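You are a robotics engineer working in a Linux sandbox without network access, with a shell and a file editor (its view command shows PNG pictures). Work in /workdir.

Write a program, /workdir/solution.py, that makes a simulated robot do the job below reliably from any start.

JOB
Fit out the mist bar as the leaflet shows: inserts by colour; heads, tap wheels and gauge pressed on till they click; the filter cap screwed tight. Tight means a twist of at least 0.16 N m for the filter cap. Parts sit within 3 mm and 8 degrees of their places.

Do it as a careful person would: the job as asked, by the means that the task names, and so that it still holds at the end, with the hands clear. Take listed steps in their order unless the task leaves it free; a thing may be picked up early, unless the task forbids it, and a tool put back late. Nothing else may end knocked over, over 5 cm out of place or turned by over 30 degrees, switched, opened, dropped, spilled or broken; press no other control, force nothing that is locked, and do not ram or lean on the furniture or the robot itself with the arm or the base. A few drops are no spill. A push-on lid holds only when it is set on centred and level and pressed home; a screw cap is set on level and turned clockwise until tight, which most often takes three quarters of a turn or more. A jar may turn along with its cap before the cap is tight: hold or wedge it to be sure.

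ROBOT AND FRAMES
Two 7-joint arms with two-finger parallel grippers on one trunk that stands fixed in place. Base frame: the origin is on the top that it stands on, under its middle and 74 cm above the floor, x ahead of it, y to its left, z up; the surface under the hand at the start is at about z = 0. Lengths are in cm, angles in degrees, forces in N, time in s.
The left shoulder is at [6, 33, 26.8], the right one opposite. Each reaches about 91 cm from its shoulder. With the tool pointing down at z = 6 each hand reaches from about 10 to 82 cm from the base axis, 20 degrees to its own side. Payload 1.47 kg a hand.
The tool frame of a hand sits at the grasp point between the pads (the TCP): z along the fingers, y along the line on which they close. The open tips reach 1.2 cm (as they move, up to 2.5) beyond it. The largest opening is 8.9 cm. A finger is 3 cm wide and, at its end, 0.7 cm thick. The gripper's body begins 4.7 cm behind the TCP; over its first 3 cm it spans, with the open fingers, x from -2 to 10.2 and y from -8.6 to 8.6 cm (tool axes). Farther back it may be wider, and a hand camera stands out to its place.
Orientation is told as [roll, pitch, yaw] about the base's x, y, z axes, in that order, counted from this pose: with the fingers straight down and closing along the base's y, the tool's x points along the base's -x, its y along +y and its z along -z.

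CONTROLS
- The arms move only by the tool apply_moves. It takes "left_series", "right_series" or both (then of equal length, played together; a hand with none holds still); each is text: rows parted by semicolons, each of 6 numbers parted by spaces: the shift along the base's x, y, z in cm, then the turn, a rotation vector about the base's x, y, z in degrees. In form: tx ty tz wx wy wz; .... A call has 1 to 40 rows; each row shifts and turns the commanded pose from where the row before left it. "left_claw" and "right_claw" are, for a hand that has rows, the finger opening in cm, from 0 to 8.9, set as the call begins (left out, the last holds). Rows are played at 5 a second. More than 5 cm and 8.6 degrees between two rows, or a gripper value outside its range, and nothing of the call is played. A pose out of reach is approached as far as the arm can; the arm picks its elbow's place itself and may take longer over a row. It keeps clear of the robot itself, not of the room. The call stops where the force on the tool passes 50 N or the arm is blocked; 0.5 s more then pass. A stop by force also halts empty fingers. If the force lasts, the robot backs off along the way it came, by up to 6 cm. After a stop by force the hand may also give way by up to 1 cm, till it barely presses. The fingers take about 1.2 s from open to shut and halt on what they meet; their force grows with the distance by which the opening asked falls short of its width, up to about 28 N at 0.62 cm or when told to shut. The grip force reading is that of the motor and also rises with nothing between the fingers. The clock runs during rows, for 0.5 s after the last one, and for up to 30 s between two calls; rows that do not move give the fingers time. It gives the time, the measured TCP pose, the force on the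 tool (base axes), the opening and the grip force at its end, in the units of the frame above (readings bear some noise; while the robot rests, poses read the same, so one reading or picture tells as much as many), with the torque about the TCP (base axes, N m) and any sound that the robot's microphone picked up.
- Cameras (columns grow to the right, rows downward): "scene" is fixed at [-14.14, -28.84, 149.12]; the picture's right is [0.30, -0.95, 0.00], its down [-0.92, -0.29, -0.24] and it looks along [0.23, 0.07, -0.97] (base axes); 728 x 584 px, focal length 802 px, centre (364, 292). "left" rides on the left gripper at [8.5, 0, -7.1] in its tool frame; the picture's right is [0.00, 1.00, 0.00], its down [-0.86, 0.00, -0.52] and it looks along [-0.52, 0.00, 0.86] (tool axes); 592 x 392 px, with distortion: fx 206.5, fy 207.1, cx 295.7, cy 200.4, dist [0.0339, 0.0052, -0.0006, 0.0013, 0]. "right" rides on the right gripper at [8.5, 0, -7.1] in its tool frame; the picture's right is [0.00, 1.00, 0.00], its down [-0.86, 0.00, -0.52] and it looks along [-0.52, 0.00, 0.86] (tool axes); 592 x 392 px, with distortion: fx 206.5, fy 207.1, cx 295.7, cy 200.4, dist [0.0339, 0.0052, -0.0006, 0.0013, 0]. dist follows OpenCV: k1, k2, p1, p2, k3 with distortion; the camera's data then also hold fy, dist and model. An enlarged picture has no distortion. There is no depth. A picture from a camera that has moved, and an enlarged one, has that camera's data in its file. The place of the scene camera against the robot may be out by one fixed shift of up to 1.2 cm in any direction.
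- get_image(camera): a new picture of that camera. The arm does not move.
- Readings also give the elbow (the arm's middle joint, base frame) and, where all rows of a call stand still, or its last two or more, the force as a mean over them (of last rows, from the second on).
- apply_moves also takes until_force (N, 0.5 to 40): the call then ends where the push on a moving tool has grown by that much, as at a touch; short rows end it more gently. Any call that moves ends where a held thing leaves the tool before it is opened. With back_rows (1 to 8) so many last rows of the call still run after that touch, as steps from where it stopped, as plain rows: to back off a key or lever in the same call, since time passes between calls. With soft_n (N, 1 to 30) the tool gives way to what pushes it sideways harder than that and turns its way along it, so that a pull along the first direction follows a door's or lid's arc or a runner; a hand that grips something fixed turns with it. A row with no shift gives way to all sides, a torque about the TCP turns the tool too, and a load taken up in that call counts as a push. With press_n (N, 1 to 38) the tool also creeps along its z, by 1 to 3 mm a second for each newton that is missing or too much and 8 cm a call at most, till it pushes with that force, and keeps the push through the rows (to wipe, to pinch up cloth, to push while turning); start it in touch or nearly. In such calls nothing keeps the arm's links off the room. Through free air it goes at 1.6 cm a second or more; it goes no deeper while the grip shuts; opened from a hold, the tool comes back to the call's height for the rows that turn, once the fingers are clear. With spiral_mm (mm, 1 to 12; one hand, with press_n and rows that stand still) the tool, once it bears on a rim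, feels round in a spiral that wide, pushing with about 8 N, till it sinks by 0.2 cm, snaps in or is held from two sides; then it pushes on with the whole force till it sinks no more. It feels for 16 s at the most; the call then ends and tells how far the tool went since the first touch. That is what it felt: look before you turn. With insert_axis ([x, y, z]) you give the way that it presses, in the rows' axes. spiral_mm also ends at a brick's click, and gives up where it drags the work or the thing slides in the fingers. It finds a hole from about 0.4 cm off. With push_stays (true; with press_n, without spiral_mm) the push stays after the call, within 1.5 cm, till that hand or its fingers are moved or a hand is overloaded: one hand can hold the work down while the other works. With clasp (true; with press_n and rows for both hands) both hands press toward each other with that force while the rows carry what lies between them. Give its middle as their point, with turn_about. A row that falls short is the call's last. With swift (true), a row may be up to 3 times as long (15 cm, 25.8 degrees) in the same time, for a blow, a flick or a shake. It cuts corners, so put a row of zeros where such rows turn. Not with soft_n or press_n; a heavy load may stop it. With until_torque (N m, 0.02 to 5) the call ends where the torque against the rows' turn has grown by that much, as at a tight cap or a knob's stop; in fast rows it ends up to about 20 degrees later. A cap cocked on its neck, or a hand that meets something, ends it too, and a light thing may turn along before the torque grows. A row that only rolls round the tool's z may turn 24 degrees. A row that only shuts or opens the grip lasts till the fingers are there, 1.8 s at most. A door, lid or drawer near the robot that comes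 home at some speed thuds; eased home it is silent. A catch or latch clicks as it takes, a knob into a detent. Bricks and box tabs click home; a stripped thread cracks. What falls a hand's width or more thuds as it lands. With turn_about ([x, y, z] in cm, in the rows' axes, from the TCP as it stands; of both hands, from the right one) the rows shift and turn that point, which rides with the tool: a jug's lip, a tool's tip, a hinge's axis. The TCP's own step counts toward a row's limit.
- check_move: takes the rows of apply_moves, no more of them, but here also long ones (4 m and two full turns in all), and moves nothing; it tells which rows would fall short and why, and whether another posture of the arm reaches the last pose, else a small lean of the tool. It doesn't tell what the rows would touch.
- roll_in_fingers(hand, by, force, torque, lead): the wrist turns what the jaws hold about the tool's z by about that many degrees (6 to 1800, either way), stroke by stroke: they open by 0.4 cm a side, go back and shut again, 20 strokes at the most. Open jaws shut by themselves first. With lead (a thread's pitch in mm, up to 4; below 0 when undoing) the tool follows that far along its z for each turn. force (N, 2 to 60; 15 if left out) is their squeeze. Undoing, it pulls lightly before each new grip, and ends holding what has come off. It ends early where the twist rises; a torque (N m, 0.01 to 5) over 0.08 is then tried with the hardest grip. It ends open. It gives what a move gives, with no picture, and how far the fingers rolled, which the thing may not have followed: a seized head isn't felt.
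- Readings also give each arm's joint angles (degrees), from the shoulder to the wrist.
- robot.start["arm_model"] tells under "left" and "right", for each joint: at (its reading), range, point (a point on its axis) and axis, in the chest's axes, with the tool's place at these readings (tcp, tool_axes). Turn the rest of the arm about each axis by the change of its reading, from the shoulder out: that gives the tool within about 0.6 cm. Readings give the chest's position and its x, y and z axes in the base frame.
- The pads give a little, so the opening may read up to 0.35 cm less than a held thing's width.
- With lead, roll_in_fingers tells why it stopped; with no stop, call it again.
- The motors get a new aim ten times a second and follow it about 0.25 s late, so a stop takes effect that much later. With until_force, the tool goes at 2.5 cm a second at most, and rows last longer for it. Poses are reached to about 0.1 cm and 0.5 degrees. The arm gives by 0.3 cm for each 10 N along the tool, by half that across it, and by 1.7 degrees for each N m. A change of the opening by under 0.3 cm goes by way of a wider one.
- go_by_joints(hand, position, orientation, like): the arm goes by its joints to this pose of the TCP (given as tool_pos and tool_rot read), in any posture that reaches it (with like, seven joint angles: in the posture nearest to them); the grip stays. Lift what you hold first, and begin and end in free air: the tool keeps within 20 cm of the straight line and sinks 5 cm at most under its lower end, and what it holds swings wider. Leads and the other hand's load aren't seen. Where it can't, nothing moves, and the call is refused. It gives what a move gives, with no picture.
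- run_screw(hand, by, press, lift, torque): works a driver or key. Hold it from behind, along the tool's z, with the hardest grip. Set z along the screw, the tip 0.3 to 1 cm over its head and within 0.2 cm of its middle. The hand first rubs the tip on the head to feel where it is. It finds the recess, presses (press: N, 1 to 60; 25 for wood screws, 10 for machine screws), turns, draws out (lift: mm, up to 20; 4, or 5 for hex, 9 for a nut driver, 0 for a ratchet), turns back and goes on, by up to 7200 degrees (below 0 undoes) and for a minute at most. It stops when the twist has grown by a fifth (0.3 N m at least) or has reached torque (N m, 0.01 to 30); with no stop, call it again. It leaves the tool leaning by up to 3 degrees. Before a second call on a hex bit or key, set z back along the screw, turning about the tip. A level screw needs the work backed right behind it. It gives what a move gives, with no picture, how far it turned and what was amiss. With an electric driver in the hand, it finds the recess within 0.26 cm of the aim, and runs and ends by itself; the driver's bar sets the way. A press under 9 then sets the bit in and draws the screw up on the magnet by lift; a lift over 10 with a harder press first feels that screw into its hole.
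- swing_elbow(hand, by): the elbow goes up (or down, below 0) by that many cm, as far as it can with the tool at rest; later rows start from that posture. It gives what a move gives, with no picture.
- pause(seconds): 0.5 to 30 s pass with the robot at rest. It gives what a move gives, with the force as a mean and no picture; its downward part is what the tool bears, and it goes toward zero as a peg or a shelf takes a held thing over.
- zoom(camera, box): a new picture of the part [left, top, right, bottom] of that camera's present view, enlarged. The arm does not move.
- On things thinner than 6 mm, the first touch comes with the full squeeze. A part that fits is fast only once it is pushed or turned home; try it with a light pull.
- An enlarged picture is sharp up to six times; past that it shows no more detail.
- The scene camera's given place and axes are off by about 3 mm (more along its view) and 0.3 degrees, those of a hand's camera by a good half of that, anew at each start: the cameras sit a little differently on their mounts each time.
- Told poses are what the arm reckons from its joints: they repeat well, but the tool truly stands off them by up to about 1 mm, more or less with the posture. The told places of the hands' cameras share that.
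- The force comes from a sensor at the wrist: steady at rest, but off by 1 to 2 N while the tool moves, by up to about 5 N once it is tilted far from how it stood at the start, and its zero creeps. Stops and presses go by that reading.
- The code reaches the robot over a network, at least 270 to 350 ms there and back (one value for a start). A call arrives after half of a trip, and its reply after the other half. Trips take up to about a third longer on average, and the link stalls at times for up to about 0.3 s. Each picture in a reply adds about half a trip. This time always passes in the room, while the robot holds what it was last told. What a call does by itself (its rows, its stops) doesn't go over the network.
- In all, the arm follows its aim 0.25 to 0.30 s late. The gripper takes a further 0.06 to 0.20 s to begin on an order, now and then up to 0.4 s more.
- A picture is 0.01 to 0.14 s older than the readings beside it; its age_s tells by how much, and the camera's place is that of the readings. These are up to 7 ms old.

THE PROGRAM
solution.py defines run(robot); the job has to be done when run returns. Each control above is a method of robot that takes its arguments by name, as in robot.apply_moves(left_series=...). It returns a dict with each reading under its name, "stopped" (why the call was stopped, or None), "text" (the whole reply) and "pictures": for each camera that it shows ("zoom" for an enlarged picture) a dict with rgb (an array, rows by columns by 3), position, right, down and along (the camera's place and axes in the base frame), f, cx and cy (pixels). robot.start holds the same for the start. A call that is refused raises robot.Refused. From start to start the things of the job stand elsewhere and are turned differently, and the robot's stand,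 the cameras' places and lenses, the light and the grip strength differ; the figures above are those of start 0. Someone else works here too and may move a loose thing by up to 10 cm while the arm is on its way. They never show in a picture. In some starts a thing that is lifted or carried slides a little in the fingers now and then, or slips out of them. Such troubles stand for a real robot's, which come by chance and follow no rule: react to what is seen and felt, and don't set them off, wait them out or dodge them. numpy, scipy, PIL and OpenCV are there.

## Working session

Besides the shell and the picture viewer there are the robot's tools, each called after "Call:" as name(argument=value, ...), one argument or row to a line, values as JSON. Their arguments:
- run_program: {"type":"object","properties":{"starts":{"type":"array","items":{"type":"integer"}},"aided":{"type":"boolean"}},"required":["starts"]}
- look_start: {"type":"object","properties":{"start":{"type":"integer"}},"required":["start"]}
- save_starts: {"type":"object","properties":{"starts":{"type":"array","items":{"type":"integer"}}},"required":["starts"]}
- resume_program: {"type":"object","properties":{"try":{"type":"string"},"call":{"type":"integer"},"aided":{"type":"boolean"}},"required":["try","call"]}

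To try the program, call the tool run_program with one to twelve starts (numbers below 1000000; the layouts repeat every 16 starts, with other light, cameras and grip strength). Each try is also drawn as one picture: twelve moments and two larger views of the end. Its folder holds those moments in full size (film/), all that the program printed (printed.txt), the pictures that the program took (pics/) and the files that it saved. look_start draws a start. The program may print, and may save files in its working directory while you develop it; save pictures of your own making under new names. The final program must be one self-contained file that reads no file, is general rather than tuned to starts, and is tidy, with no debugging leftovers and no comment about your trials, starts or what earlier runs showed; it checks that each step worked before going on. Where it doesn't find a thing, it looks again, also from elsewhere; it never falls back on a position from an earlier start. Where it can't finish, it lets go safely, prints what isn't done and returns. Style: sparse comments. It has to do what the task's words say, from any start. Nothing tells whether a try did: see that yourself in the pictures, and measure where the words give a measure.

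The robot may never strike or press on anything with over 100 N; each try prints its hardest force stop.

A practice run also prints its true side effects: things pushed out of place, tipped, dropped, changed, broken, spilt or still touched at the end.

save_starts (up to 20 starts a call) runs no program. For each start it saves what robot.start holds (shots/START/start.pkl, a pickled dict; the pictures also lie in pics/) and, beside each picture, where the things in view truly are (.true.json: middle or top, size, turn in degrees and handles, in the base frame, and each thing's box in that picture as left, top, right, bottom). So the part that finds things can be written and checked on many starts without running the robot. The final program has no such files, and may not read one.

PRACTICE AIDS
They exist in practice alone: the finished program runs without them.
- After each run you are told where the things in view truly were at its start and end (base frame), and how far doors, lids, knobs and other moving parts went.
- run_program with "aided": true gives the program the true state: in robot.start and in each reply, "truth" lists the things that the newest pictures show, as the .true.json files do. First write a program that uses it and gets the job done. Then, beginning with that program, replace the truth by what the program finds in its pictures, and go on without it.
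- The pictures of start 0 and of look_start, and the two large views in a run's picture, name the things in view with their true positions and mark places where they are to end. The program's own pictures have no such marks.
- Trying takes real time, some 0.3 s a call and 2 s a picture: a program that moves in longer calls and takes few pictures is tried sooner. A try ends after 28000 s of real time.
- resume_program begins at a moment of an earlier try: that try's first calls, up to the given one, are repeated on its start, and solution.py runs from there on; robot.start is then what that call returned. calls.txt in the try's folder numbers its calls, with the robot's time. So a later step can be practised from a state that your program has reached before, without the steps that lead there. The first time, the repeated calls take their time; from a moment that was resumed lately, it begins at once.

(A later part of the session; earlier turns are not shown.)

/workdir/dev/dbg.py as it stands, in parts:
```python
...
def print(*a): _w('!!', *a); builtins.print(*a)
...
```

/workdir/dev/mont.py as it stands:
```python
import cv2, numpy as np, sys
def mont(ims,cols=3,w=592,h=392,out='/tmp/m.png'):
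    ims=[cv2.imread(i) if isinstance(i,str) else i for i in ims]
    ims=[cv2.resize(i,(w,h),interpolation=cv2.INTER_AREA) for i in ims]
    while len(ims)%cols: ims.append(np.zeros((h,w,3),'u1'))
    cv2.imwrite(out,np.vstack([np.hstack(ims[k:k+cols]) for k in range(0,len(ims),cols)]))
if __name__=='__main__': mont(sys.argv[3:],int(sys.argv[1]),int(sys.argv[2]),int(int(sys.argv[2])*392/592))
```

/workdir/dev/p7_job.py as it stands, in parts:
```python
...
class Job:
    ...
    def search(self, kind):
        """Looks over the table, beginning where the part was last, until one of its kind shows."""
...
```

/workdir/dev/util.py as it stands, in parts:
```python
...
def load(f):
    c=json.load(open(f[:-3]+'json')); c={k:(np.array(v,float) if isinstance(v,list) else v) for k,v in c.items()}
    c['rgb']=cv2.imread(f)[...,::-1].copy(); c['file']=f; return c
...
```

Call:
run_program(
  starts=[2,1,4],
)

```text
start 2: the program ran to its end; ended at 709 s after 316 calls; force stops 0; side effects: none; picture: runs/012_start2/film.png
truly, at the start (base frame, cm): mist bar middle [42.8, 8.2, 2.8], turned -91.0 degrees; blue flow insert middle [29.3, -18.8, 2.4], turned 160.0 degrees; blue flow insert middle [24.1, -30.5, 2.4], turned 66.0 degrees; red flow insert middle [33.1, -21.5, 2.4], turned -90.0 degrees; filter screen middle [17.6, 34.9, 2.1], turned -133.0 degrees; mist head middle [46.4, -20.5, 3.6], turned 152.0 degrees; tap wheel middle [22.4, 26.6, 0.9], turned 35.0 degrees; mist head middle [36.6, -28.7, 3.6], turned 32.0 degrees; tap wheel middle [37.1, 47.6, 1.8], turned -78.0 degrees; tap wheel middle [36.5, 40.1, 1.8], turned -158.0 degrees; mist head middle [21.6, 2.2, 2.7], turned -135.0 degrees; tap wheel middle [29.5, 57.7, 0.9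], turned 163.0 degrees; mist head middle [33.1, -12.6, 3.6], turned 159.0 degrees; tap wheel middle [17.2, 46.3, 0.9], turned -117.0 degrees; filter cap middle [28.6, 14.7, 1.6], turned 55.0 degrees; pressure gauge middle [30.7, 6.6, 1.4], turned 30.0 degrees
truly, at the end (base frame, cm): mist bar middle [42.8, 8.2, 2.8], turned -91.0 degrees; filter screen middle [42.4, 22.2, 5.1], turned -147.0 degrees; mist head middle [44.2, -1.4, 5.7], turned -178.0 degrees; tap wheel middle [39.7, -5.8, 3.9], turned 15.0 degrees; mist head middle [44.3, 7.4, 5.7], turned 76.0 degrees; tap wheel middle [39.8, 3.0, 3.9], turned -138.0 degrees; mist head middle [44.3, 11.8, 5.7], turned -67.0 degrees; tap wheel middle [39.8, -1.4, 3.9], turned 137.0 degrees; mist head middle [44.2, 3.0, 5.7], turned -106.0 degrees; tap wheel middle [39.9, 11.8, 3.9], turned 87.0 degrees; mist head middle [44.1, -5.8, 5.7], turned 158.0 degrees; tap wheel middle [39.9, 7.4, 3.9], turned 153.0 degrees; filter cap middle [42.4, 22.2, 6.2], turned 84.0 degrees; pressure gauge middle [42.3, 16.8, 4.4], turned 59.0 degrees; yellow painting shirt middle [38.9, -43.0, 3.3], its own corners (two of the hem, then the upper outer ends) [[30.5, -43.9, 0.2], [37.5, -42.6, 0.1], [43.4, -52.7, 0.1], [32.9, -35.6, 0.1]], the middle of its top edge [47.6, -45.6, 0.2], 21% lying open; filter and tap board middle [36.5, 41.5, 0.5], turned -90.0 degrees

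start 1: the program ran to its end; ended at 858 s after 393 calls; force stops 0; side effects: none; picture: runs/012_start1/film.png
truly, at the start (base frame, cm): mist bar middle [38.9, 19.1, 2.8], turned -87.0 degrees; red flow insert middle [24.1, -9.5, 2.4], turned 88.0 degrees; blue flow insert middle [33.3, -5.3, 2.4], turned -91.0 degrees; yellow flow insert middle [23.7, 0.8, 0.6], turned -166.0 degrees; blue flow insert middle [18.3, -26.7, 1.5], turned -173.0 degrees; red flow insert middle [32.7, -16.8, 2.4], turned -129.0 degrees; filter screen middle [28.8, 36.5, 2.1], turned -132.0 degrees; mist head middle [48.1, -21.5, 3.6], turned -82.0 degrees; tap wheel middle [27.6, 26.1, 0.9], turned -19.0 degrees; mist head middle [39.9, -18.3, 3.6], turned 103.0 degrees; tap wheel middle [49.1, 43.4, 1.8], turned -8.0 degrees; mist head middle [19.1, 11.7, 2.7], turned 59.0 degrees; tap wheel middle [27.2, 19.3, 0.9], turned 18.0 degrees; mist head middle [11.6, -8.5, 2.7], turned -105.0 degrees; tap wheel middle [18.7, 49.3, 0.9], turned -20.0 degrees; mist head middle [25.8, 5.4, 2.7], turned 115.0 degrees
truly, at the end (base frame, cm): mist bar middle [38.9, 19.1, 2.8], turned -87.0 degrees; filter screen middle [37.6, 33.0, 5.1], turned -143.0 degrees; mist head middle [40.2, 22.9, 5.8], turned -36.0 degrees; tap wheel middle [36.5, 9.4, 3.9], turned -44.0 degrees; mist head middle [40.7, 14.0, 5.7], turned 136.0 degrees; tap wheel middle [36.0, 18.2, 3.9], turned -19.0 degrees; mist head middle [40.9, 9.6, 5.7], turned 78.0 degrees; tap wheel middle [36.7, 5.0, 3.9], turned 6.0 degrees; mist head middle [40.4, 18.4, 5.7], turned -132.0 degrees; tap wheel middle [35.8, 22.6, 3.9], turned -95.0 degrees; mist head middle [41.1, 5.2, 5.7], turned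 134.0 degrees; tap wheel middle [36.3, 13.8, 3.9], turned 168.0 degrees; filter cap middle [37.6, 33.1, 6.2], turned -159.0 degrees; pressure gauge middle [37.9, 27.7, 4.4], turned 153.0 degrees; filter and tap board middle [36.3, 53.3, 0.5], turned -90.0 degrees; yellow painting shirt middle [38.9, -33.0, 3.3], its own corners (two of the hem, then the upper outer ends) [[30.5, -34.0, 0.2], [37.5, -32.6, 0.1], [43.4, -42.8, 0.1], [32.9, -25.6, 0.1]], the middle of its top edge [47.6, -35.6, 0.2], 21% lying open
the yellow part has turned in the fingers
the yellow part is not where it was
the right arm fell short of its pose

start 4: the program ran to its end; ended at 874 s after 400 calls; force stops 0; side effects: none; picture: runs/012_start4/film.png
truly, at the start (base frame, cm): mist bar middle [41.2, 19.7, 2.8], turned -86.0 degrees; red flow insert middle [11.9, -2.4, 1.5], turned 125.0 degrees; blue flow insert middle [28.4, -6.4, 2.4], turned 74.0 degrees; yellow flow insert middle [24.2, -2.7, 2.4], turned 61.0 degrees; blue flow insert middle [24.7, -25.7, 1.5], turned 102.0 degrees; red flow insert middle [35.6, -14.1, 2.4], turned -41.0 degrees; filter screen middle [28.9, 31.8, 2.1], turned -60.0 degrees; mist head middle [20.3, 10.2, 2.7], turned -102.0 degrees; tap wheel middle [24.5, 63.7, 1.2], turned 0.0 degrees; mist head middle [41.7, -7.2, 3.6], turned 5.0 degrees; tap wheel middle [54.6, 42.6, 0.9], turned 145.0 degrees; mist head middle [48.9, -20.6, 3.6], turned 7.0 degrees; tap wheel middle [49.8, 57.1, 1.8], turned 152.0 degrees; mist head middle [52.8, -11.9, 1.4], turned 89.0 degrees; tap wheel middle [8.0, 59.5, 0.9], turned 123.0 degrees; mist head middle [32.1, -19.7, 3.6], turned 102.0 degrees
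truly, at the end (base frame, cm): mist bar middle [41.2, 19.7, 2.8], turned -86.0 degrees; filter screen middle [39.7, 33.7, 5.1], turned -55.0 degrees; mist head middle [43.4, 10.3, 5.7], turned -81.0 degrees; tap wheel middle [38.1, 23.1, 3.9], turned -172.0 degrees; mist head middle [43.7, 5.9, 5.7], turned 11.0 degrees; tap wheel middle [39.3, 5.6, 3.9], turned 167.0 degrees; mist head middle [43.1, 14.6, 5.7], turned 42.0 degrees; tap wheel middle [39.0, 9.9, 3.9], turned 81.0 degrees; mist head middle [42.5, 23.5, 5.7], turned 100.0 degrees; tap wheel middle [38.7, 14.3, 3.9], turned 8.0 degrees; mist head middle [42.8, 19.1, 5.8], turned 121.0 degrees; tap wheel middle [38.4, 18.7, 3.9], turned -43.0 degrees; filter cap middle [39.6, 33.6, 6.5], turned 139.0 degrees; pressure gauge middle [40.0, 28.3, 4.4], turned 96.0 degrees; filter and tap board middle [36.5, 51.5, 0.5], turned -90.0 degrees; yellow painting shirt middle [38.9, -33.0, 3.3], its own corners (two of the hem, then the upper outer ends) [[30.5, -34.0, 0.2], [37.5, -32.6, 0.1], [43.4, -42.8, 0.1], [32.9, -25.6, 0.1]], the middle of its top edge [47.6, -35.6, 0.2], 21% lying open
the grip missed the wheel part
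the wheel part is not where it was
the right arm fell short of its pose
the right arm fell short of its pose
the right arm fell short of its pose
Not done: Slot(kind='cap', x=-2.1, y=19.2, mouth=5.6, clicks=False)
```

View /workdir/runs/012_start4/film.png

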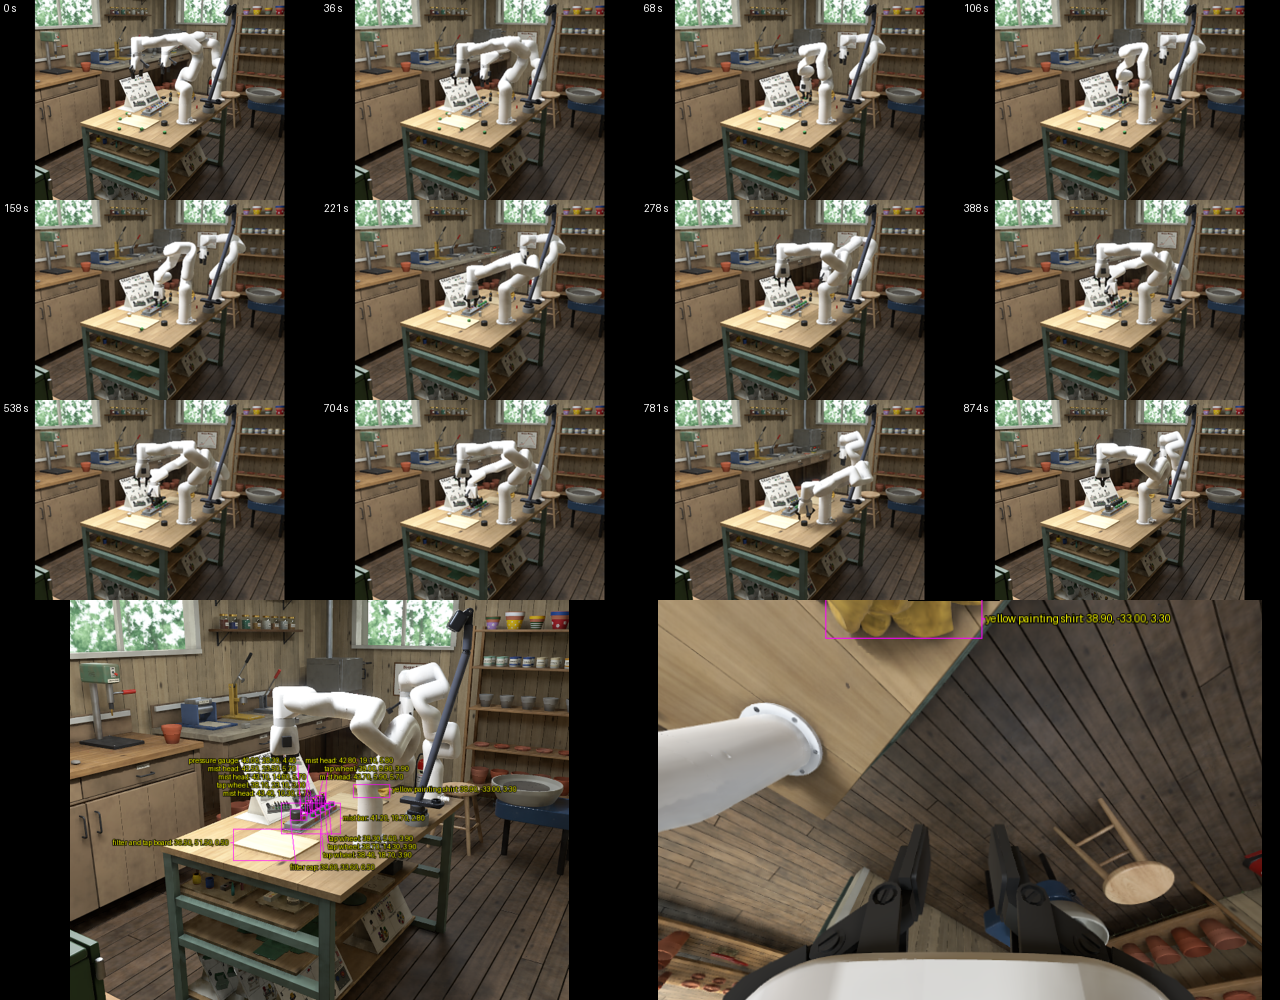

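```bash
cd /workdir/runs; tail -22 012_start4/log.txt | cut -c1-330; echo; tail -12 012_start2/log.txt | cut -c1-330;  echo; tail -8 012_start1/log.txt | cut -c1-330
```

```text
hollowness None
hollowness -0.13
examine  L <cap [15.93 53.53 1.56] l0.3 h-44 s0.81> 330.00 -> <cap [15.52 53.66 2.32] l9.4 h-23 s0.26>
  #387 check True
  #388 810.1 L [15.85 53.46 7.63 337.03 9.40] F[-0.3, -0.2, 0.6] g6.46 {'left_claw': 6.52} 
  #389 812.6 L [15.83 53.60 4.63 336.48 9.10] F[-0.3, -0.6, 0.6] g6.46 {'until_force': 4} 
  #390 814.7 L [15.84 53.61 4.65 336.47 9.10] F[-0.2, -0.9, 1.0] g4.86 {'left_claw': 0.0} 
pick  <left [15.86 53.51 4.59 -23.21 9.35] gap6.5 fin0 room11.29 held[0.00 0.00 2.30]> <cap [15.52 53.66 2.32] l9.4 h-23 s0.26> -> None
  #391 818.1 L [39.62 33.65 13.11 274.60 0.30] F[0.3, -0.4, 0.4] g4.86  
  #392 pic
fit_bar [<bar [43.25 14.52] 4.16> 0.63] [0.10 0.15 0.24 0.17 0.23 -0.21]
measure_held True <cap [-0.50 0.11 3.04] l172.1 h2 s0.80> tilt 7.9
  #393 820.5 L [39.69 33.61 12.50 274.26 7.60] F[0.2, -0.4, 0.2] g4.86  
  #394 823.6 L [39.64 33.56 9.85 274.24 7.80] F[-0.5, -0.8, 1.0] g4.86 {'until_force': 4} ['stopped in row 10 (left hand): the force on the tool changed by as much as was asked; the commanded pose now l']
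  #395 828.6 L [39.62 33.68 9.74 74.55 7.50] F[-1.3, 2.7, 3.3] g4.86 {'press_n': 5, 'until_torque': 0.24} 
  #396 863.3 L [39.60 34.15 10.82 74.93 7.40] F[-0.2, -0.2, 0.5] g0.0 {'hand': 'left', 'by': 1080, 'force': 30, 'torque': 0.24, 'lead': 2} ['fingers rolled: 228.0', 'strokes: 3', 'stopped: the grip shut on nothing']
  #397 865.8 L [39.60 34.15 10.82 74.93 7.40] F[-0.1, -0.1, 0.5] g0.0 {'hand': 'left', 'by': 1080, 'force': 30, 'torque': 0.24, 'lead': 2} ['fingers rolled: 0.0', 'strokes: 0', 'stopped: the jaws are shut, and hold nothing']
  #398 868.3 L [39.60 34.15 10.82 74.93 7.40] F[-0.1, -0.2, 0.5] g0.0 {'hand': 'left', 'by': 1080, 'force': 30, 'torque': 0.24, 'lead': 2} ['fingers rolled: 0.0', 'strokes: 0', 'stopped: the jaws are shut, and hold nothing']
  #399 870.8 L [39.60 34.15 10.82 74.93 7.40] F[-0.2, -0.2, 0.6] g0.0 {'hand': 'left', 'by': 1080, 'force': 30, 'torque': 0.24, 'lead': 2} ['fingers rolled: 0.0', 'strokes: 0', 'stopped: the jaws are shut, and hold nothing']
fit  L <cap y19.2> -> False
!! Not done: Slot(kind='cap', x=-2.1, y=19.2, mouth=5.6, clicks=False)
  #400 873.5 L [30.04 53.96 32.04 135.10 -0.10] F[-0.1, -0.2, 0.2] g0.0  

  #309 614.9 L [28.51 14.52 3.90 240.00 0.10] F[0.0, -0.2, 0.6] g4.9 {'left_claw': 0.0} 
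pick  <left [28.55 14.61 3.90 240.00 0.00] gap6.5 fin0 room2.81 held[0.00 0.00 2.30]> <cap [28.55 14.61 1.60] l0.0 h-33 s0.96> -> None
  #310 617.6 L [42.27 22.03 13.10 269.10 0.00] F[0.4, -0.2, 0.0] g4.9  
  #311 pic
fit_bar [<bar [44.22 2.94] -0.52> 0.82] [-0.03 0.13 0.16 0.25 0.03 -0.11]
measure_held True <cap [0.11 -0.07 2.44] l179.2 h-11 s0.66> tilt 0.8
  #312 619.8 L [42.31 21.99 11.81 269.50 0.40] F[0.2, -0.3, -0.3] g4.9  
  #313 622.8 L [42.41 22.01 9.28 269.50 0.60] F[-0.6, -0.5, -0.3] g4.9 {'until_force': 4} ['stopped in row 10 (left hand): the force on the tool changed by as much as was asked; the commanded pose now l']
  #314 627.6 L [42.46 22.39 8.98 69.70 0.30] F[-2.0, 9.9, 2.4] g4.9 {'press_n': 5, 'until_torque': 0.24} 
  #315 706.1 L [42.38 22.24 8.58 143.80 -0.20] F[0.1, -0.4, 0.1] g7.2 {'hand': 'left', 'by': 1080, 'force': 30, 'torque': 0.24, 'lead': 2} ['fingers rolled: 881.0', 'strokes: 8', 'stopped: the twist at the wrist rose to the torque asked for']
fit  L <cap y19.2> -> True
  #316 709.0 L [29.97 54.04 31.97 135.10 0.00] F[0.0, -0.2, -0.1] g7.2  

fit_bar [<bar [40.62 14.05] 2.93> 0.82] [-0.04 0.11 -0.16 0.02 -0.12 0.16]
measure_held True <cap [-0.08 -0.12 2.39] l178.5 h-13 s0.60> tilt 1.4
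  #389 769.1 L [37.63 33.16 11.86 272.80 1.70] F[0.0, -0.4, 0.0] g4.79  
  #390 772.4 L [37.61 33.17 9.21 272.80 1.70] F[0.3, -0.1, 0.6] g4.79 {'until_force': 4} ['stopped in row 11 (left hand): the force on the tool changed by as much as was asked; the commanded pose now l']
  #391 777.3 L [37.59 33.03 9.08 72.50 1.90] F[-2.1, -5.1, 5.0] g4.79 {'press_n': 5, 'until_torque': 0.24} 
  #392 854.2 L [37.57 33.15 8.81 154.70 -0.10] F[0.2, -0.5, 0.4] g7.17 {'hand': 'left', 'by': 1080, 'force': 30, 'torque': 0.24, 'lead': 2} ['fingers rolled: 854.0', 'strokes: 7', 'stopped: the twist at the wrist rose to the torque asked for']
fit  L <cap y19.2> -> True
  #393 857.5 L [30.08 53.92 31.98 134.90 0.00] F[0.2, -0.4, 0.5] g7.17  
```

```bash
cd /workdir/runs; grep -E "^(examine|measure_held|!!|hollow|resting)" 012_start4/log.txt | sed 's/measure_held/mh/' | cut -c1-200
```

```text
hollowness None
hollowness 0.01
examine  L <wheel [54.48 42.62 0.88] l0.2 h123 s0.87> 75.00 -> <wheel [54.63 42.60 0.86] l0.0 h-112 s0.72>
mh True <wheel [-0.04 -0.06 2.12] l178.5 h1 s0.81> tilt 1.5
hollowness None
hollowness 0.01
examine  L <wheel [49.74 57.12 1.80] l0.1 h102 s0.85> 165.00 -> <wheel [49.81 57.08 1.76] l0.0 h-10 s0.86>
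mh True <wheel [-0.11 -0.06 2.23] l178.5 h3 s0.82> tilt 1.5
mh True <wheel [-0.12 -0.02 2.26] l177.4 h3 s0.82> tilt 2.6
hollowness None
hollowness 0.01
examine  L <wheel [7.97 59.36 0.85] l0.1 h32 s0.94> 210.00 -> <wheel [8.02 59.42 0.86] l0.0 h-1 s0.98>
mh True <wheel [-0.19 -0.07 2.25] l178.7 h-4 s0.85> tilt 1.3
hollowness None
hollowness 0.00
examine  L <wheel [38.79 70.89 1.01] l0.3 h-152 s0.62> 165.00 -> <wheel [39.04 70.97 0.86] l0.0 h-31 s0.88>
mh True <wheel [-0.16 -0.07 2.24] l178.8 h6 s0.81> tilt 1.2
hollowness 0.94
hollowness 0.04
examine  L <wheel [24.54 63.61 1.29] l89.9 h92 s0.87> 271.71 -> <wheel [24.60 63.69 1.20] l90.0 h89 s0.86>
resting_place  L <wheel [-0.94 0.00 2.06] l105.0 h0 s0.00> 75 [24.65 65.13 2.95 269.80 -14.80] <wheel y8.8> -> [24.80 55.39 2.30 167.05 75.00]
mh True <wheel [-1.04 -0.00 2.20] l105.9 h0 s0.72> tilt -15.9
hollowness None
hollowness 0.01
examine  L <wheel [26.41 54.99 1.63] l0.1 h-87 s0.72> 165.00 -> <wheel [26.33 55.03 1.76] l0.0 h-23 s0.97>
!! the grip missed the wheel part
!! the wheel part is not where it was
hollowness None
hollowness 0.02
examine  L <wheel [28.82 48.08 1.69] l0.1 h79 s0.91> 150.00 -> <wheel [28.82 48.06 1.76] l0.0 h-9 s0.86>
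mh True <wheel [-0.17 -0.07 2.14] l178.8 h-1 s0.89> tilt 1.2
mh True <wheel [-0.15 -0.05 2.16] l178.0 h-1 s0.87> tilt 2.0
examine  R <red [35.76 -14.30 2.28] l0.4 h108 s0.90> 255.00 -> <red [35.60 -14.35 2.40] l0.0 h117 s0.93>
mh True <red [0.00 0.05 3.03] l178.8 h157 s0.86> tilt -1.1
examine  R <blue [28.46 -6.61 1.90] l0.1 h60 s0.60> 270.00 -> <blue [28.45 -6.63 2.40] l0.0 h142 s0.91>
mh True <blue [0.02 0.05 3.06] l178.7 h150 s0.84> tilt -1.1
mh True <blue [0.01 0.03 3.11] l178.6 h138 s0.76> tilt -1.1
mh True <blue [-0.02 0.05 3.11] l178.5 h143 s0.83> tilt -1.2
examine  R <yellow [24.21 -2.86 1.82] l0.8 h63 s0.90> 285.00 -> <yellow [24.30 -2.90 2.40] l0.0 h166 s0.96>
mh True <yellow [0.11 -0.01 2.74] l179.0 h3 s0.87> tilt 1.0
examine  R <blue [24.91 -25.94 1.33] l0.3 h79 s0.82> 315.00 -> <blue [24.87 -25.75 1.50] l0.0 h134 s0.89>
mh True <blue [-0.09 0.09 2.95] l178.8 h141 s0.76> tilt -0.9
examine  R <red [11.81 -2.65 1.05] l0.3 h51 s0.92> 300.00 -> <red [11.98 -2.56 1.50] l0.0 h153 s0.82>
mh True <red [-0.17 0.04 3.02] l178.6 h140 s0.78> tilt -1.1
mh True <red [-0.25 0.02 3.10] l178.5 h127 s0.86> tilt -0.9
examine  R <head [41.91 -7.39 3.09] l0.1 h6 s0.59> 270.00 -> <head [41.79 -7.41 3.60] l0.0 h161 s0.97>
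mh True <head [-0.03 0.00 1.38] l179.0 h-29 s0.88> tilt 0.8
mh True <head [-0.00 0.02 1.38] l177.4 h-3 s0.92> tilt 2.6
examine  L <head [20.34 10.20 2.75] l0.3 h21 s0.67> 75.00 -> <head [20.40 10.39 2.06] l0.0 h-117 s0.80>
mh True <head [0.03 -0.05 0.90] l179.6 h-8 s0.93> tilt 0.4
mh True <head [0.08 -0.04 0.90] l178.0 h-5 s0.91> tilt 2.0
examine  R <head [49.06 -20.81 3.57] l0.1 h-98 s0.74> 240.00 -> <head [48.85 -20.89 3.60] l0.0 h148 s0.97>
mh True <head [-0.04 0.04 1.46] l179.1 h-18 s0.78> tilt 0.8
mh True <head [0.04 0.02 1.45] l177.9 h-5 s0.80> tilt 2.1
mh True <head [0.01 0.03 1.47] l176.9 h1 s0.83> tilt 3.1
examine  R <head [32.25 -19.93 3.46] l0.2 h139 s0.66> 255.00 -> <head [32.11 -19.98 3.60] l0.0 h161 s0.99>
mh True <head [0.02 0.02 1.43] l179.3 h-21 s0.82> tilt 0.7
examine  R <head [53.00 -12.11 1.38] l90.0 h-1 s0.80> -1.40 -> <head [52.95 -11.85 1.40] l90.0 h-2 s0.41>
resting_place  R <head [-2.41 0.00 2.01] l90.0 h180 s0.00> 0 [50.54 -11.76 3.41 357.60 0.00] <head y8.8> -> [42.09 -13.84 3.41 356.28 0.00]
mh True <head [-2.40 0.07 2.14] l90.3 h-180 s0.74> tilt 0.3
examine  R <head [44.54 -14.06 2.17] l90.0 h-4 s0.74> 176.49 -> <head [44.09 -14.39 2.30] l90.0 h-4 s0.58>
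resting_place  R <head [0.69 0.00 1.92] l120.0 h0 s0.00> 60 [44.45 -14.38 4.31 176.55 -29.90] <head y8.8> -> [42.50 -13.87 3.06 176.28 60.00]
mh True <head [0.75 0.23 1.79] l120.2 h0 s0.83> tilt -30.2
examine  R <head [44.48 -13.96 3.43] l0.5 h-61 s0.83> 240.00 -> <head [44.55 -14.01 3.60] l0.0 h153 s0.98>
!! the right arm fell short of its pose
resting_place  R <head [0.04 0.00 1.44] l180.0 h112 s0.00> -0.00 [46.31 10.57 15.97 262.90 0.10] <head y8.8> -> [36.99 -6.54 4.14 250.54 -0.00]
mh True <head [0.03 0.01 1.55] l179.8 h-4 s0.88> tilt 0.2
examine  R <head [37.10 -6.54 3.48] l0.1 h77 s0.88> 255.00 -> <head [37.19 -6.53 3.60] l0.0 h151 s0.99>
!! the right arm fell short of its pose
resting_place  R <head [-0.00 0.00 1.45] l180.0 h109 s0.00> -0.00 [42.11 11.71 15.92 267.30 0.30] <head y8.8> -> [37.00 -6.50 4.15 250.54 -0.00]
mh True <head [-0.01 0.07 1.56] l179.5 h-31 s0.86> tilt 0.4
examine  R <head [37.01 -6.57 3.47] l0.2 h-175 s0.86> 255.00 -> <head [37.07 -6.52 3.60] l0.0 h145 s1.00>
!! the right arm fell short of its pose
resting_place  R <head [0.06 0.00 1.39] l180.0 h-56 s0.00> -0.00 [42.15 11.70 13.47 267.10 -0.10] <head y8.8> -> [36.98 -6.55 4.09 250.54 -0.00]
mh True <head [0.02 0.06 1.45] l179.1 h-19 s0.83> tilt 0.8
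examine  R <head [37.03 -6.51 3.56] l0.4 h173 s0.83> 255.00 -> <head [37.09 -6.48 3.60] l0.0 h147 s0.99>
mh True <head [0.03 0.05 1.44] l179.1 h-22 s0.81> tilt 0.8
examine  L <gauge [48.50 47.14 2.22] l0.7 h-109 s0.68> 120.00 -> <gauge [48.53 47.09 2.25] l0.0 h-66 s1.00>
mh True <gauge [-0.10 -0.06 2.16] l178.3 h-0 s0.92> tilt 1.7
mh True <gauge [-0.09 -0.08 2.16] l178.3 h-1 s0.91> tilt 1.7
mh True <gauge [-0.11 -0.08 2.14] l178.3 h-2 s0.90> tilt 1.7
examine  L <screen [28.90 31.79 2.15] l0.7 h64 s0.85> 90.00 -> <screen [28.92 31.85 2.10] l0.0 h87 s0.99>
mh True <screen [0.01 0.01 3.45] l178.7 h71 s0.48> tilt 0.4
hollowness None
hollowness -0.03
examine  L <cap [16.28 46.11 1.66] l0.9 h0 s0.87> 315.00 -> <cap [16.31 46.21 1.60] l0.0 h172 s0.69>
resting_place  L <cap [0.31 0.00 1.96] l165.0 h-180 s0.00> -15 [16.18 46.36 3.57 314.77 -14.80] <cap y19.2> -> [15.82 53.59 3.57 334.04 -15.00]
mh True <cap [0.12 0.03 2.07] l165.3 h-179 s0.81> tilt -14.7
hollowness None
hollowness -0.13
examine  L <cap [15.93 53.53 1.56] l0.3 h-44 s0.81> 330.00 -> <cap [15.52 53.66 2.32] l9.4 h-23 s0.26>
mh True <cap [-0.50 0.11 3.04] l172.1 h2 s0.80> tilt 7.9
!! Not done: Slot(kind='cap', x=-2.1, y=19.2, mouth=5.6, clicks=False)
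```

```bash
cd /workdir/runs; grep -B3 -A1 "fell short" 012_start4/log.txt 012_start1/log.txt -h | cut -c1-260; ls 012_start4/pics | head -8; ls 012_start4/pics | wc -l
```

```text
  #296 619.6 R [44.61 -14.09 5.04 240.00 -0.10] F[0.3, -0.1, 0.0] g2.75 {'right_claw': 0.0} 
pick  <right [44.55 -14.01 5.00 240.00 0.00] gap4.4 fin0 room5.12 held[0.00 0.00 1.40]> <head [44.55 -14.01 3.60] l0.0 h153 s0.98> -> None
  #297 622.4 R [46.31 10.57 15.97 262.90 0.10] F[-0.2, 0.2, -0.6] g2.75  ['right hand out of reach, approached as far as the arm can: row 8 (row 8: joint 1 at its end (1 is at the shoul']
!! the right arm fell short of its pose
resting_place  R <head [0.04 0.00 1.44] l180.0 h112 s0.00> -0.00 [46.31 10.57 15.97 262.90 0.10] <head y8.8> -> [36.99 -6.54 4.14 250.54 -0.00]
--
  #307 643.3 R [37.11 -6.50 5.05 255.10 -0.10] F[0.1, 0.1, -0.1] g2.72 {'right_claw': 0.0} 
pick  <right [37.19 -6.53 5.00 255.00 0.00] gap4.4 fin0 room2.93 held[0.00 0.00 1.40]> <head [37.19 -6.53 3.60] l0.0 h151 s0.99> -> None
  #308 645.7 R [42.11 11.71 15.92 267.30 0.30] F[-0.3, -0.1, -0.3] g2.72  ['right hand out of reach, approached as far as the arm can: row 7 (row 7: joint 1 at its end (1 is at the shoul']
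!! the right arm fell short of its pose
resting_place  R <head [-0.00 0.00 1.45] l180.0 h109 s0.00> -0.00 [42.11 11.71 15.92 267.30 0.30] <head y8.8> -> [37.00 -6.50 4.15 250.54 -0.00]
--
  #318 666.8 R [37.08 -6.59 4.99 254.80 0.30] F[0.0, 0.1, 0.3] g2.75 {'right_claw': 0.0} 
pick  <right [37.07 -6.52 5.00 255.00 0.00] gap4.4 fin0 room2.97 held[0.00 0.00 1.40]> <head [37.07 -6.52 3.60] l0.0 h145 s1.00> -> None
  #319 669.3 R [42.15 11.70 13.47 267.10 -0.10] F[0.0, -0.1, -0.4] g2.75  ['right hand out of reach, approached as far as the arm can: row 7 (row 7: joint 1 at its end (1 is at the shoul']
!! the right arm fell short of its pose
resting_place  R <head [0.06 0.00 1.39] l180.0 h-56 s0.00> -0.00 [42.15 11.70 13.47 267.10 -0.10] <head y8.8> -> [36.98 -6.55 4.09 250.54 -0.00]
--
  #204 404.2 R [19.10 -19.72 3.76 255.20 0.20] F[-0.3, 0.4, 0.4] g1.16 {'right_claw': 0.0} 
pick  <right [19.06 -19.75 3.78 255.00 0.00] gap2.8 fin0 room0.48 held[0.00 0.00 2.97]> <blue [19.06 -19.75 0.81] l0.0 h-105 s1.00> -> None
  #205 407.1 R [38.27 12.33 13.58 269.90 -0.20] F[-0.3, 0.3, 0.5] g1.16  ['right hand out of reach, approached as far as the arm can: row 10 (row 10: joint 1 at its end (1 is at the sho']
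!! the right arm fell short of its pose
resting_place  R <blue [-0.05 0.00 2.95] l180.0 h126 s0.00> -0.00 [38.27 12.33 13.58 269.90 -0.20] <blue y4.4> -> [38.52 -6.46 4.45 249.22 -0.00]
000_left.json
000_left.png
000_right.json
000_right.png
000_scene.json
000_scene.png
006_zoom.json
006_zoom.png
172
```

```bash
cd /workdir/runs; grep -m2 pic 012_start4/log.txt; grep -B1 -E "^(examine.*(z2.06| 2.06\]|s0.26|s0.41|s0.58)|hollowness None)" 012_start4/log.txt | grep pic | tr '\n' ' '; grep -B6 "s0.26>$" 012_start4/log.txt | head -8| cut -c1-150; grep -E "^(examine|measure_held|!!|resting)" 012_start1/log.txt | sed 's/measure_held/mh/' | cut -c1-200 | sed -n '11,36p'; sed -n '/examine  R <head \[49.06/,/^fit  /p' 012_start4/log.txt | cut -c1-150
```

```text
  #5 pic
  #7 pic
  #31 pic   #42 pic   #58 pic   #69 pic   #100 pic   #108 pic   #213 pic   #266 pic   #281 pic   #370 pic   #386 pic   #383 801.2 L [11.67 54.35 19.75 347.65 -29.80] F[1.2, -0.1, 0.5] g6.27  
  #384 pic
  #385 805.2 L [19.23 52.85 19.74 167.40 -30.00] F[-1.2, -0.9, 0.8] g6.27  
  #386 pic
hollowness None
hollowness -0.13
examine  L <cap [15.93 53.53 1.56] l0.3 h-44 s0.81> 330.00 -> <cap [15.52 53.66 2.32] l9.4 h-23 s0.26>
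mh True <wheel [0.06 -0.02 2.12] l177.9 h2 s0.91> tilt 2.1
examine  L <wheel [18.65 49.40 0.98] l0.0 h52 s0.92> 165.00 -> <wheel [18.59 49.43 0.86] l0.0 h-39 s0.93>
mh True <wheel [-0.07 -0.01 2.23] l178.2 h4 s0.86> tilt 1.8
examine  R <red [24.26 -9.56 2.46] l0.6 h-1 s0.88> 270.00 -> <red [24.21 -9.63 1.50] l0.0 h-92 s1.00>
mh True <red [-0.01 0.16 2.23] l178.2 h25 s0.62> tilt 1.6
mh True <red [0.03 0.16 2.13] l178.4 h46 s0.69> tilt 1.1
examine  R <blue [33.18 -5.26 2.09] l0.2 h-116 s0.53> 270.00 -> <blue [33.43 -5.47 1.50] l0.0 h-90 s0.93>
mh True <blue [0.12 0.14 2.20] l177.7 h155 s0.79> tilt -2.1
examine  L <yellow [23.69 0.89 0.78] l90.1 h106 s0.61> 106.34 -> <yellow [23.61 0.91 0.60] l90.0 h104 s0.94>
resting_place  R <yellow [-0.99 0.00 2.47] l150.0 h180 s0.00> -30 [23.97 -0.68 2.70 283.97 59.70] <yellow y0.0> -> [24.42 -4.78 3.14 353.83 -30.00]
mh True <yellow [-1.42 -0.03 2.81] l154.5 h178 s0.44> tilt -25.5
examine  R <yellow [26.56 -5.03 2.16] l0.6 h65 s0.44> 270.00 -> <yellow [26.01 -5.13 1.50] l0.0 h-92 s0.87>
mh True <yellow [0.10 0.15 2.75] l157.5 h1 s0.74> tilt 22.5
!! the yellow part has turned in the fingers
resting_place  R <yellow [0.10 0.15 2.75] l157.5 h1 s0.74> 22.47 [40.59 14.10 10.93 272.60 0.10] <yellow y0.0> -> [39.44 -7.51 4.00 247.96 22.47]
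mh True <yellow [0.28 0.19 2.60] l156.1 h1 s0.68> tilt 23.9
!! the yellow part is not where it was
examine  R <yellow [39.28 -8.00 0.81] l90.0 h67 s0.99> 246.66 -> <yellow [39.32 -7.86 1.50] l90.0 h67 s0.84>
resting_place  R <yellow [-0.13 0.00 2.60] l105.0 h-0 s0.00> 75 [39.67 -7.13 3.97 246.53 -15.20] <yellow y0.0> -> [36.24 -8.49 2.30 155.90 75.00]
mh True <yellow [-0.37 0.02 3.03] l99.4 h0 s0.83> tilt -9.4
examine  R <yellow [38.64 -9.55 3.62] l2.4 h-26 s0.83> -40.14 -> <yellow [38.40 -9.38 2.40] l0.0 h142 s0.94>
mh True <yellow [0.11 0.16 2.90] l178.5 h62 s0.76> tilt 0.7
examine  R <blue [18.46 -26.81 1.60] l1.2 h1 s0.82> 195.36 -> <blue [18.44 -26.76 1.50] l0.0 h19 s0.97>
resting_place  R <blue [0.38 0.00 2.15] l165.0 h180 s0.00> -15 [18.58 -26.63 3.68 239.90 -14.80] <blue y4.4> -> [19.05 -19.82 3.68 255.07 -15.00]
mh True <blue [-0.06 0.20 2.85] l165.0 h180 s0.79> tilt -15.0
examine  R <blue [19.00 -20.06 1.02] l0.2 h170 s0.79> 255.00 -> <blue [19.06 -19.75 0.81] l0.0 h-105 s1.00>
examine  R <head [49.06 -20.81 3.57] l0.1 h-98 s0.74> 240.00 -> <head [48.85 -20.89 3.60] l0.0 h148 s0.97>
  #231 477.7 R [48.81 -20.93 9.59 240.10 0.00] F[-0.1, 0.2, -0.1] g4.42 {'right_claw': 4.4000081472202055} 
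  #232 480.8 R [48.84 -20.86 5.02 240.00 0.00] F[0.2, -0.1, -0.5] g4.42 {'until_force': 4} 
  #233 482.9 R [48.83 -20.87 5.00 240.10 0.20] F[0.2, -0.2, -0.2] g2.75 {'right_claw': 0.0} 
pick  <right [48.85 -20.89 5.00 240.00 0.00] gap4.4 fin0 room4.45 held[0.00 0.00 1.40]> <head [48.85 -20.89 3.60] l0.0 h148 s0.97> -> None
  #234 487.1 R [43.12 14.65 12.03 274.00 -0.20] F[0.1, 0.2, -0.5] g2.75  
  #235 pic
fit_bar [<bar [43.15 14.40] 4.19> 0.99] [0.14 0.12 -0.39 -0.09 0.01 -0.03]
measure_held True <head [-0.04 0.04 1.46] l179.1 h-18 s0.78> tilt 0.8
  #236 489.3 R [43.11 14.42 10.85 274.50 0.80] F[0.0, 0.0, -0.6] g2.75  
  #237 492.4 R [43.19 14.38 8.48 274.51 1.00] F[0.0, 0.0, -0.9] g2.75 {'until_force': 7} ['stopped in row 11 (right hand): the force on the tool chang
  #238 493.8 R [43.07 14.45 12.31 274.00 0.90] F[0.2, -0.1, -0.5] g2.75  
  #239 495.1 R [43.04 14.65 12.02 274.50 0.80] F[0.3, -0.1, -0.4] g2.75  
  #240 pic
fit_bar [<bar [43.13 14.41] 4.17> 0.99] [0.15 0.13 -0.39 -0.09 0.02 -0.03]
measure_held True <head [0.04 0.02 1.45] l177.9 h-5 s0.80> tilt 2.1
  #241 497.2 R [43.16 14.31 10.76 274.01 1.90] F[0.1, -0.5, -0.9] g2.75  
  #242 500.3 R [43.17 14.31 8.53 274.50 2.10] F[0.0, -0.2, -0.1] g2.75 {'until_force': 7} ['stopped in row 11 (right hand): the force on the tool chan
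  #243 501.6 R [43.14 14.35 12.15 274.50 2.10] F[-0.3, -0.4, -0.6] g2.75  
  #244 503.0 R [43.16 14.54 12.15 274.10 2.10] F[0.0, -0.1, -0.7] g2.75  
  #245 pic
fit_bar [<bar [43.15 14.40] 4.15> 0.99] [0.14 0.13 -0.41 -0.10 0.02 -0.03]
measure_held True <head [0.01 0.03 1.47] l176.9 h1 s0.83> tilt 3.1
  #246 505.2 R [43.09 14.15 10.75 274.51 3.20] F[0.1, 0.0, -0.6] g2.75  
  #247 508.4 R [43.12 14.22 8.02 274.11 3.30] F[-1.3, -0.2, 3.7] g2.75 {'until_force': 7} 
  #248 510.9 R [43.12 14.28 7.05 274.21 3.10] F[-6.1, -4.5, 13.6] g2.75 {'until_force': 17} ['heard: snap']
  #249 512.9 R [43.20 14.13 6.64 274.20 2.60] F[0.0, 0.3, -0.6] g3.68 {'right_claw': 3.65} 
fit  R <head y0.0> -> True
```

```bash
cd /workdir/dev; cat > ent.py <<'E'
import re,sys,numpy as np
for run in sys.argv[1:]:
    L=open(f'/workdir/runs/{run}/log.txt').read().split('\n'); cur=[]; out=[]
    for i,l in enumerate(L):
        if l.startswith('fit_bar') and i+3<len(L) and L[i+1].startswith('measure_held') and 'until_force' in L[i+3]:
            h=re.search(r'<(\w+) \[(.*?)\].* s([\d.]+)> tilt (.*)',L[i+1]); held=np.array(h[2].split(),float)
            def rd(l):
                m=re.search(r'([LR]) \[(.*?)\] F\[(.*?)\]',l); p=np.array(m[2].split(),float); F=np.array(m[3].split(','),float); a=np.radians(p[3])
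                return m[1],p,np.array([-np.cos(a)*F[0]-np.sin(a)*F[1],-np.sin(a)*F[0]+np.cos(a)*F[1],F[2]])
            s,p,F=rd(L[i+3]); H={'wheel':.86,'head':2.7,'gauge':1.35,'screen':2.1,'cap':1.6}.get(h[1],1.5)
            t=f"{h[4]}/{p[2]-held[2]-H:.2f}"
            if 'until_force' in L[i+4] or 'press_n' in L[i+4]:
                s,p,F=rd(L[i+4]); out.append(f"{s} {h[1]} x{held[0]:.2f} y{held[1]:.2f} "+' '.join(cur+[t])+f" seat {p[2]-held[2]-H:.2f} F{F.round(0)}"); cur=[]
            else: cur.append(t)
    print(run); print('\n'.join(out))
E
python3 ent.py 012_start2 012_start1 012_start4; grep -h ^survey ../runs/012*/log.txt | sed 's/\[<.*>\]//'
```

```text
012_start2
L wheel x-0.02 y0.10 1.9/3.36 seat 3.01 F[0. 0. 0.]
L wheel x0.13 y0.09 2.0/3.35 seat 2.94 F[ 0. -1. -1.]
L wheel x0.17 y0.07 1.8/3.30 seat 2.94 F[-1.  1.  0.]
L wheel x0.18 y0.11 1.5/3.30 seat 2.92 F[ 0. -0. -1.]
L wheel x0.08 y0.09 1.8/3.23 seat 2.93 F[-1.  0. -0.]
R red x0.35 y0.08 10.4/3.62 seat 3.49 F[2. 0. 0.]
R blue x0.07 y0.10 0.6/3.67 seat 3.11 F[ 1. -1.  1.]
R yellow x0.12 y0.10 1.3/3.66 seat 3.20 F[ 1. -0.  1.]
R blue x0.08 y0.10 1.1/3.72 seat 3.19 F[ 1. -1.  2.]
R red x0.32 y0.12 3.1/3.71 seat 3.26 F[ 1. -0.  1.]
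R head x-0.04 y0.07 0.6/3.75 seat 2.88 F[ 0. -2.  1.]
R head x-0.04 y0.07 0.8/3.73 seat 2.87 F[ 0. -1.  1.]
L head x-0.07 y0.11 0.2/3.70 seat 2.87 F[-6.  7. 17.]
R head x-0.01 y0.11 0.5/4.43 0.4/4.37 0.5/3.90 seat 2.95 F[ 1. -0.  1.]
R head x-0.10 y0.06 1.1/4.41 1.1/4.33 3.5/3.90 seat 2.93 F[-3. -5. 15.]
L gauge x0.05 y0.08 1.3/3.89 1.6/3.30 seat 3.04 F[-0.  1.  1.]
L screen x-0.39 y0.10 -0.0/5.07 -11.4/4.95 -10.5/4.89 seat 4.89 F[0. 0. 1.]
L cap x0.11 y-0.07 0.8/5.24 seat 4.94 F[-9.  5.  2.]
012_start1
L wheel x-0.03 y0.02 2.0/3.31 seat 2.87 F[-5.  5. 14.]
L wheel x-0.03 y-0.02 1.4/3.40 seat 2.70 F[ 1. -1. -2.]
L wheel x-0.04 y0.02 1.7/3.34 seat 2.93 F[ 1.  0. -0.]
L wheel x0.06 y-0.02 2.1/3.24 seat 2.81 F[-3.  4. 15.]
L wheel x-0.07 y-0.01 1.8/3.28 seat 2.74 F[-3.  4. 15.]
R red x0.03 y0.16 1.6/4.20 1.1/3.57 seat 3.49 F[ 0. -0.  0.]
R blue x0.12 y0.14 -2.1/3.66 seat 3.45 F[-1.  0.  0.]
R yellow x0.11 y0.16 0.7/3.65 seat 3.06 F[1. 0. 1.]
R blue x-0.41 y0.14 -5.0/4.20 -7.2/4.08 -8.6/3.93 -7.6/4.04 -7.5/3.82 seat 3.83 F[-0. -0.  1.]
R red x-0.41 y0.16 -2.2/4.20 -7.2/4.16 -8.9/3.97 -9.5/4.14 -10.0/3.52 seat 3.14 F[-0. -0.  1.]
L head x-0.10 y-0.01 0.7/3.86 seat 2.83 F[-3.  7. 18.]
L head x-0.12 y0.01 0.4/3.64 seat 2.93 F[-3.  7. 18.]
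R head x-0.16 y0.16 0.5/4.31 0.4/4.34 0.4/3.86 seat 2.86 F[-5. -5. 15.]
R head x0.00 y0.17 0.6/4.32 1.0/3.90 seat 2.98 F[-8. -4. 16.]
R head x-0.19 y0.17 0.1/3.79 seat 3.03 F[-5. -5. 14.]
L gauge x-0.00 y-0.01 1.1/3.28 seat 3.06 F[ 0. -0.  1.]
L screen x-0.05 y-0.02 2.1/4.71 seat 3.08 F[ 1. -0.  1.]
L cap x-0.08 y-0.12 1.4/5.22 seat 5.09 F[5. 0. 5.]
012_start4
L wheel x-0.04 y-0.06 1.5/3.29 seat 2.91 F[ 2.  0. -2.]
L wheel x-0.12 y-0.02 1.5/3.76 2.6/3.30 seat 2.89 F[ 1. -0. -2.]
L wheel x-0.19 y-0.07 1.3/3.26 seat 2.94 F[ 1.  0. -1.]
L wheel x-0.16 y-0.07 1.2/3.23 seat 3.00 F[0. 0. 1.]
L wheel x-0.15 y-0.05 1.2/3.72 2.0/3.27 seat 2.87 F[ 1. -0. -2.]
R red x0.00 y0.05 -1.1/3.69 seat 2.95 F[ 0. -0.  0.]
R blue x-0.02 y0.05 -1.1/4.26 -1.1/4.23 -1.2/3.56 seat 2.86 F[1. 1. 2.]
R yellow x0.11 y-0.01 1.0/3.63 seat 3.17 F[0. 0. 0.]
R blue x-0.09 y0.09 -0.9/3.66 seat 2.98 F[0. 0. 0.]
R red x-0.25 y0.02 -1.1/4.23 -0.9/3.65 seat 2.89 F[-1.  0. -0.]
R head x-0.00 y0.02 0.8/4.34 2.6/3.69 seat 2.92 F[-5. -7. 14.]
L head x0.08 y-0.04 0.4/4.38 2.0/3.83 seat 2.82 F[-5.  7. 18.]
R head x0.01 y0.03 0.8/4.32 2.1/4.38 3.1/3.85 seat 2.88 F[-4. -6. 14.]
R head x0.02 y0.02 0.7/3.91 seat 2.98 F[-6. -7. 15.]
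R head x0.03 y0.05 0.8/3.93 seat 3.00 F[-4. -5. 14.]
L gauge x-0.11 y-0.08 1.7/3.84 1.7/3.85 1.7/3.31 seat 3.05 F[0. 0. 1.]
L screen x0.01 y0.01 0.4/4.79 seat 3.05 F[0. 0. 1.]
L cap x-0.50 y0.11 7.9/5.21 seat 5.10 F[-2.  2.  3.]
survey <bar [40.59 14.11] 2.86>  [[-0.04 0.08 -0.10 0.06 -0.12 0.16] [-0.06 0.02 0.22 0.05 -0.03 -0.02]]
survey <bar [44.19 2.85] -0.62>  [[-0.03 0.15 0.12 0.16 0.03 -0.11] [-0.18 -0.24 0.19 -0.00 -0.14 -0.02]]
survey <bar [43.15 14.66] 4.31>  [[0.10 0.12 0.31 0.23 0.23 -0.21] [0.14 0.12 -0.37 -0.09 0.02 -0.03]]
```

```bash
cd /workdir/runs; ls 012_start4; sed -n '297,299p' 012_start4/calls.txt | cut -c1-400; grep "#297" 012_start4/log.txt | cut -c100-400; python3 - <<'E'
import pickle
st=pickle.load(open('/workdir/shots/0/start.pkl','rb'))
import numpy as np
for n in ('left','right'):
  for k,v in st['arm_model'][n].items(): print(n,k,np.round(v,2).tolist())
E
```

```text
calls.txt
film
film.png
log.txt
pics
printed.txt
solution.py
297 622.4 s apply_moves
298 625.1 s apply_moves
299 625.6 s zoom
 approached as far as the arm can: row 8 (row 8: joint 1 at its end (1 is at the shoul']
left at [32.44, -9.87, 6.91, 110.55, 1.23, 79.25, -140.93]
left range [[-175.0, 175.0], [-116.0, 118.0], [-175.0, 175.0], [-3.0, 181.0], [-175.0, 175.0], [-95.0, 178.0], [-175.0, 175.0]]
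left point [[6.0, 33.0, 0.0], [6.0, 33.0, 0.0], [1.76, 35.69, 28.87], [5.75, 32.41, 29.76], [32.91, 10.18, 30.99], [32.91, 10.18, 30.99], [38.82, 5.39, 21.29]]
left axis [[0.0, 0.0, -1.0], [0.54, 0.84, 0.0], [0.14, -0.09, -0.99], [0.63, 0.77, 0.02], [-0.76, 0.62, 0.19], [0.63, 0.78, -0.0], [0.0, 0.0, 1.0]]Traceback (most recent call last):
  File "<stdin>", line 5, in <module>
    return _wrapfunc(a, 'round', decimals=decimals, out=out)
    return _wrapit(obj, method, *args, **kwds)
    result = getattr(arr, method)(*args, **kwds)
numpy._core._exceptions._UFuncOutputCastingError: Cannot cast ufunc 'multiply' output from dtype('float64') to dtype('bool') with casting rule 'same_kind'
```

```bash
cd /workdir/runs/012_start4; python3 ../../dev/mont.py 3 592 pics/383_zoom.png pics/385_zoom.png pics/387_zoom.png pics/267_zoom.png pics/265_zoom.png pics/393_zoom.png
```

```text
[ WARN:0@0.010] global loadsave.cpp:275 findDecoder imread_('pics/383_zoom.png'): can't open/read file: check file path/integrity
[ WARN:0@0.010] global loadsave.cpp:275 findDecoder imread_('pics/385_zoom.png'): can't open/read file: check file path/integrity
[ WARN:0@0.018] global loadsave.cpp:275 findDecoder imread_('pics/267_zoom.png'): can't open/read file: check file path/integrity
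[ WARN:0@0.018] global loadsave.cpp:275 findDecoder imread_('pics/265_zoom.png'): can't open/read file: check file path/integrity
[ WARN:0@0.018] global loadsave.cpp:275 findDecoder imread_('pics/393_zoom.png'): can't open/read file: check file path/integrity
Traceback (most recent call last):
  File "/workdir/runs/012_start4/../../dev/mont.py", line 7, in <module>
    if __name__=='__main__': mont(sys.argv[3:],int(sys.argv[1]),int(sys.argv[2]),int(int(sys.argv[2])*392/592))
                             ~~~~^^^^^^^^^^^^^^^^^^^^^^^^^^^^^^^^^^^^^^^^^^^^^^^^^^^^^^^^^^^^^^^^^^^^^^^^^^^^^^
  File "/workdir/runs/012_start4/../../dev/mont.py", line 4, in mont
    ims=[cv2.resize(i,(w,h),interpolation=cv2.INTER_AREA) for i in ims]
         ~~~~~~~~~~^^^^^^^^^^^^^^^^^^^^^^^^^^^^^^^^^^^^^^
cv2.error: OpenCV(4.12.0) /io/opencv/modules/imgproc/src/resize.cpp:4208: error: (-215:Assertion failed) !ssize.empty() in function 'resize'
```

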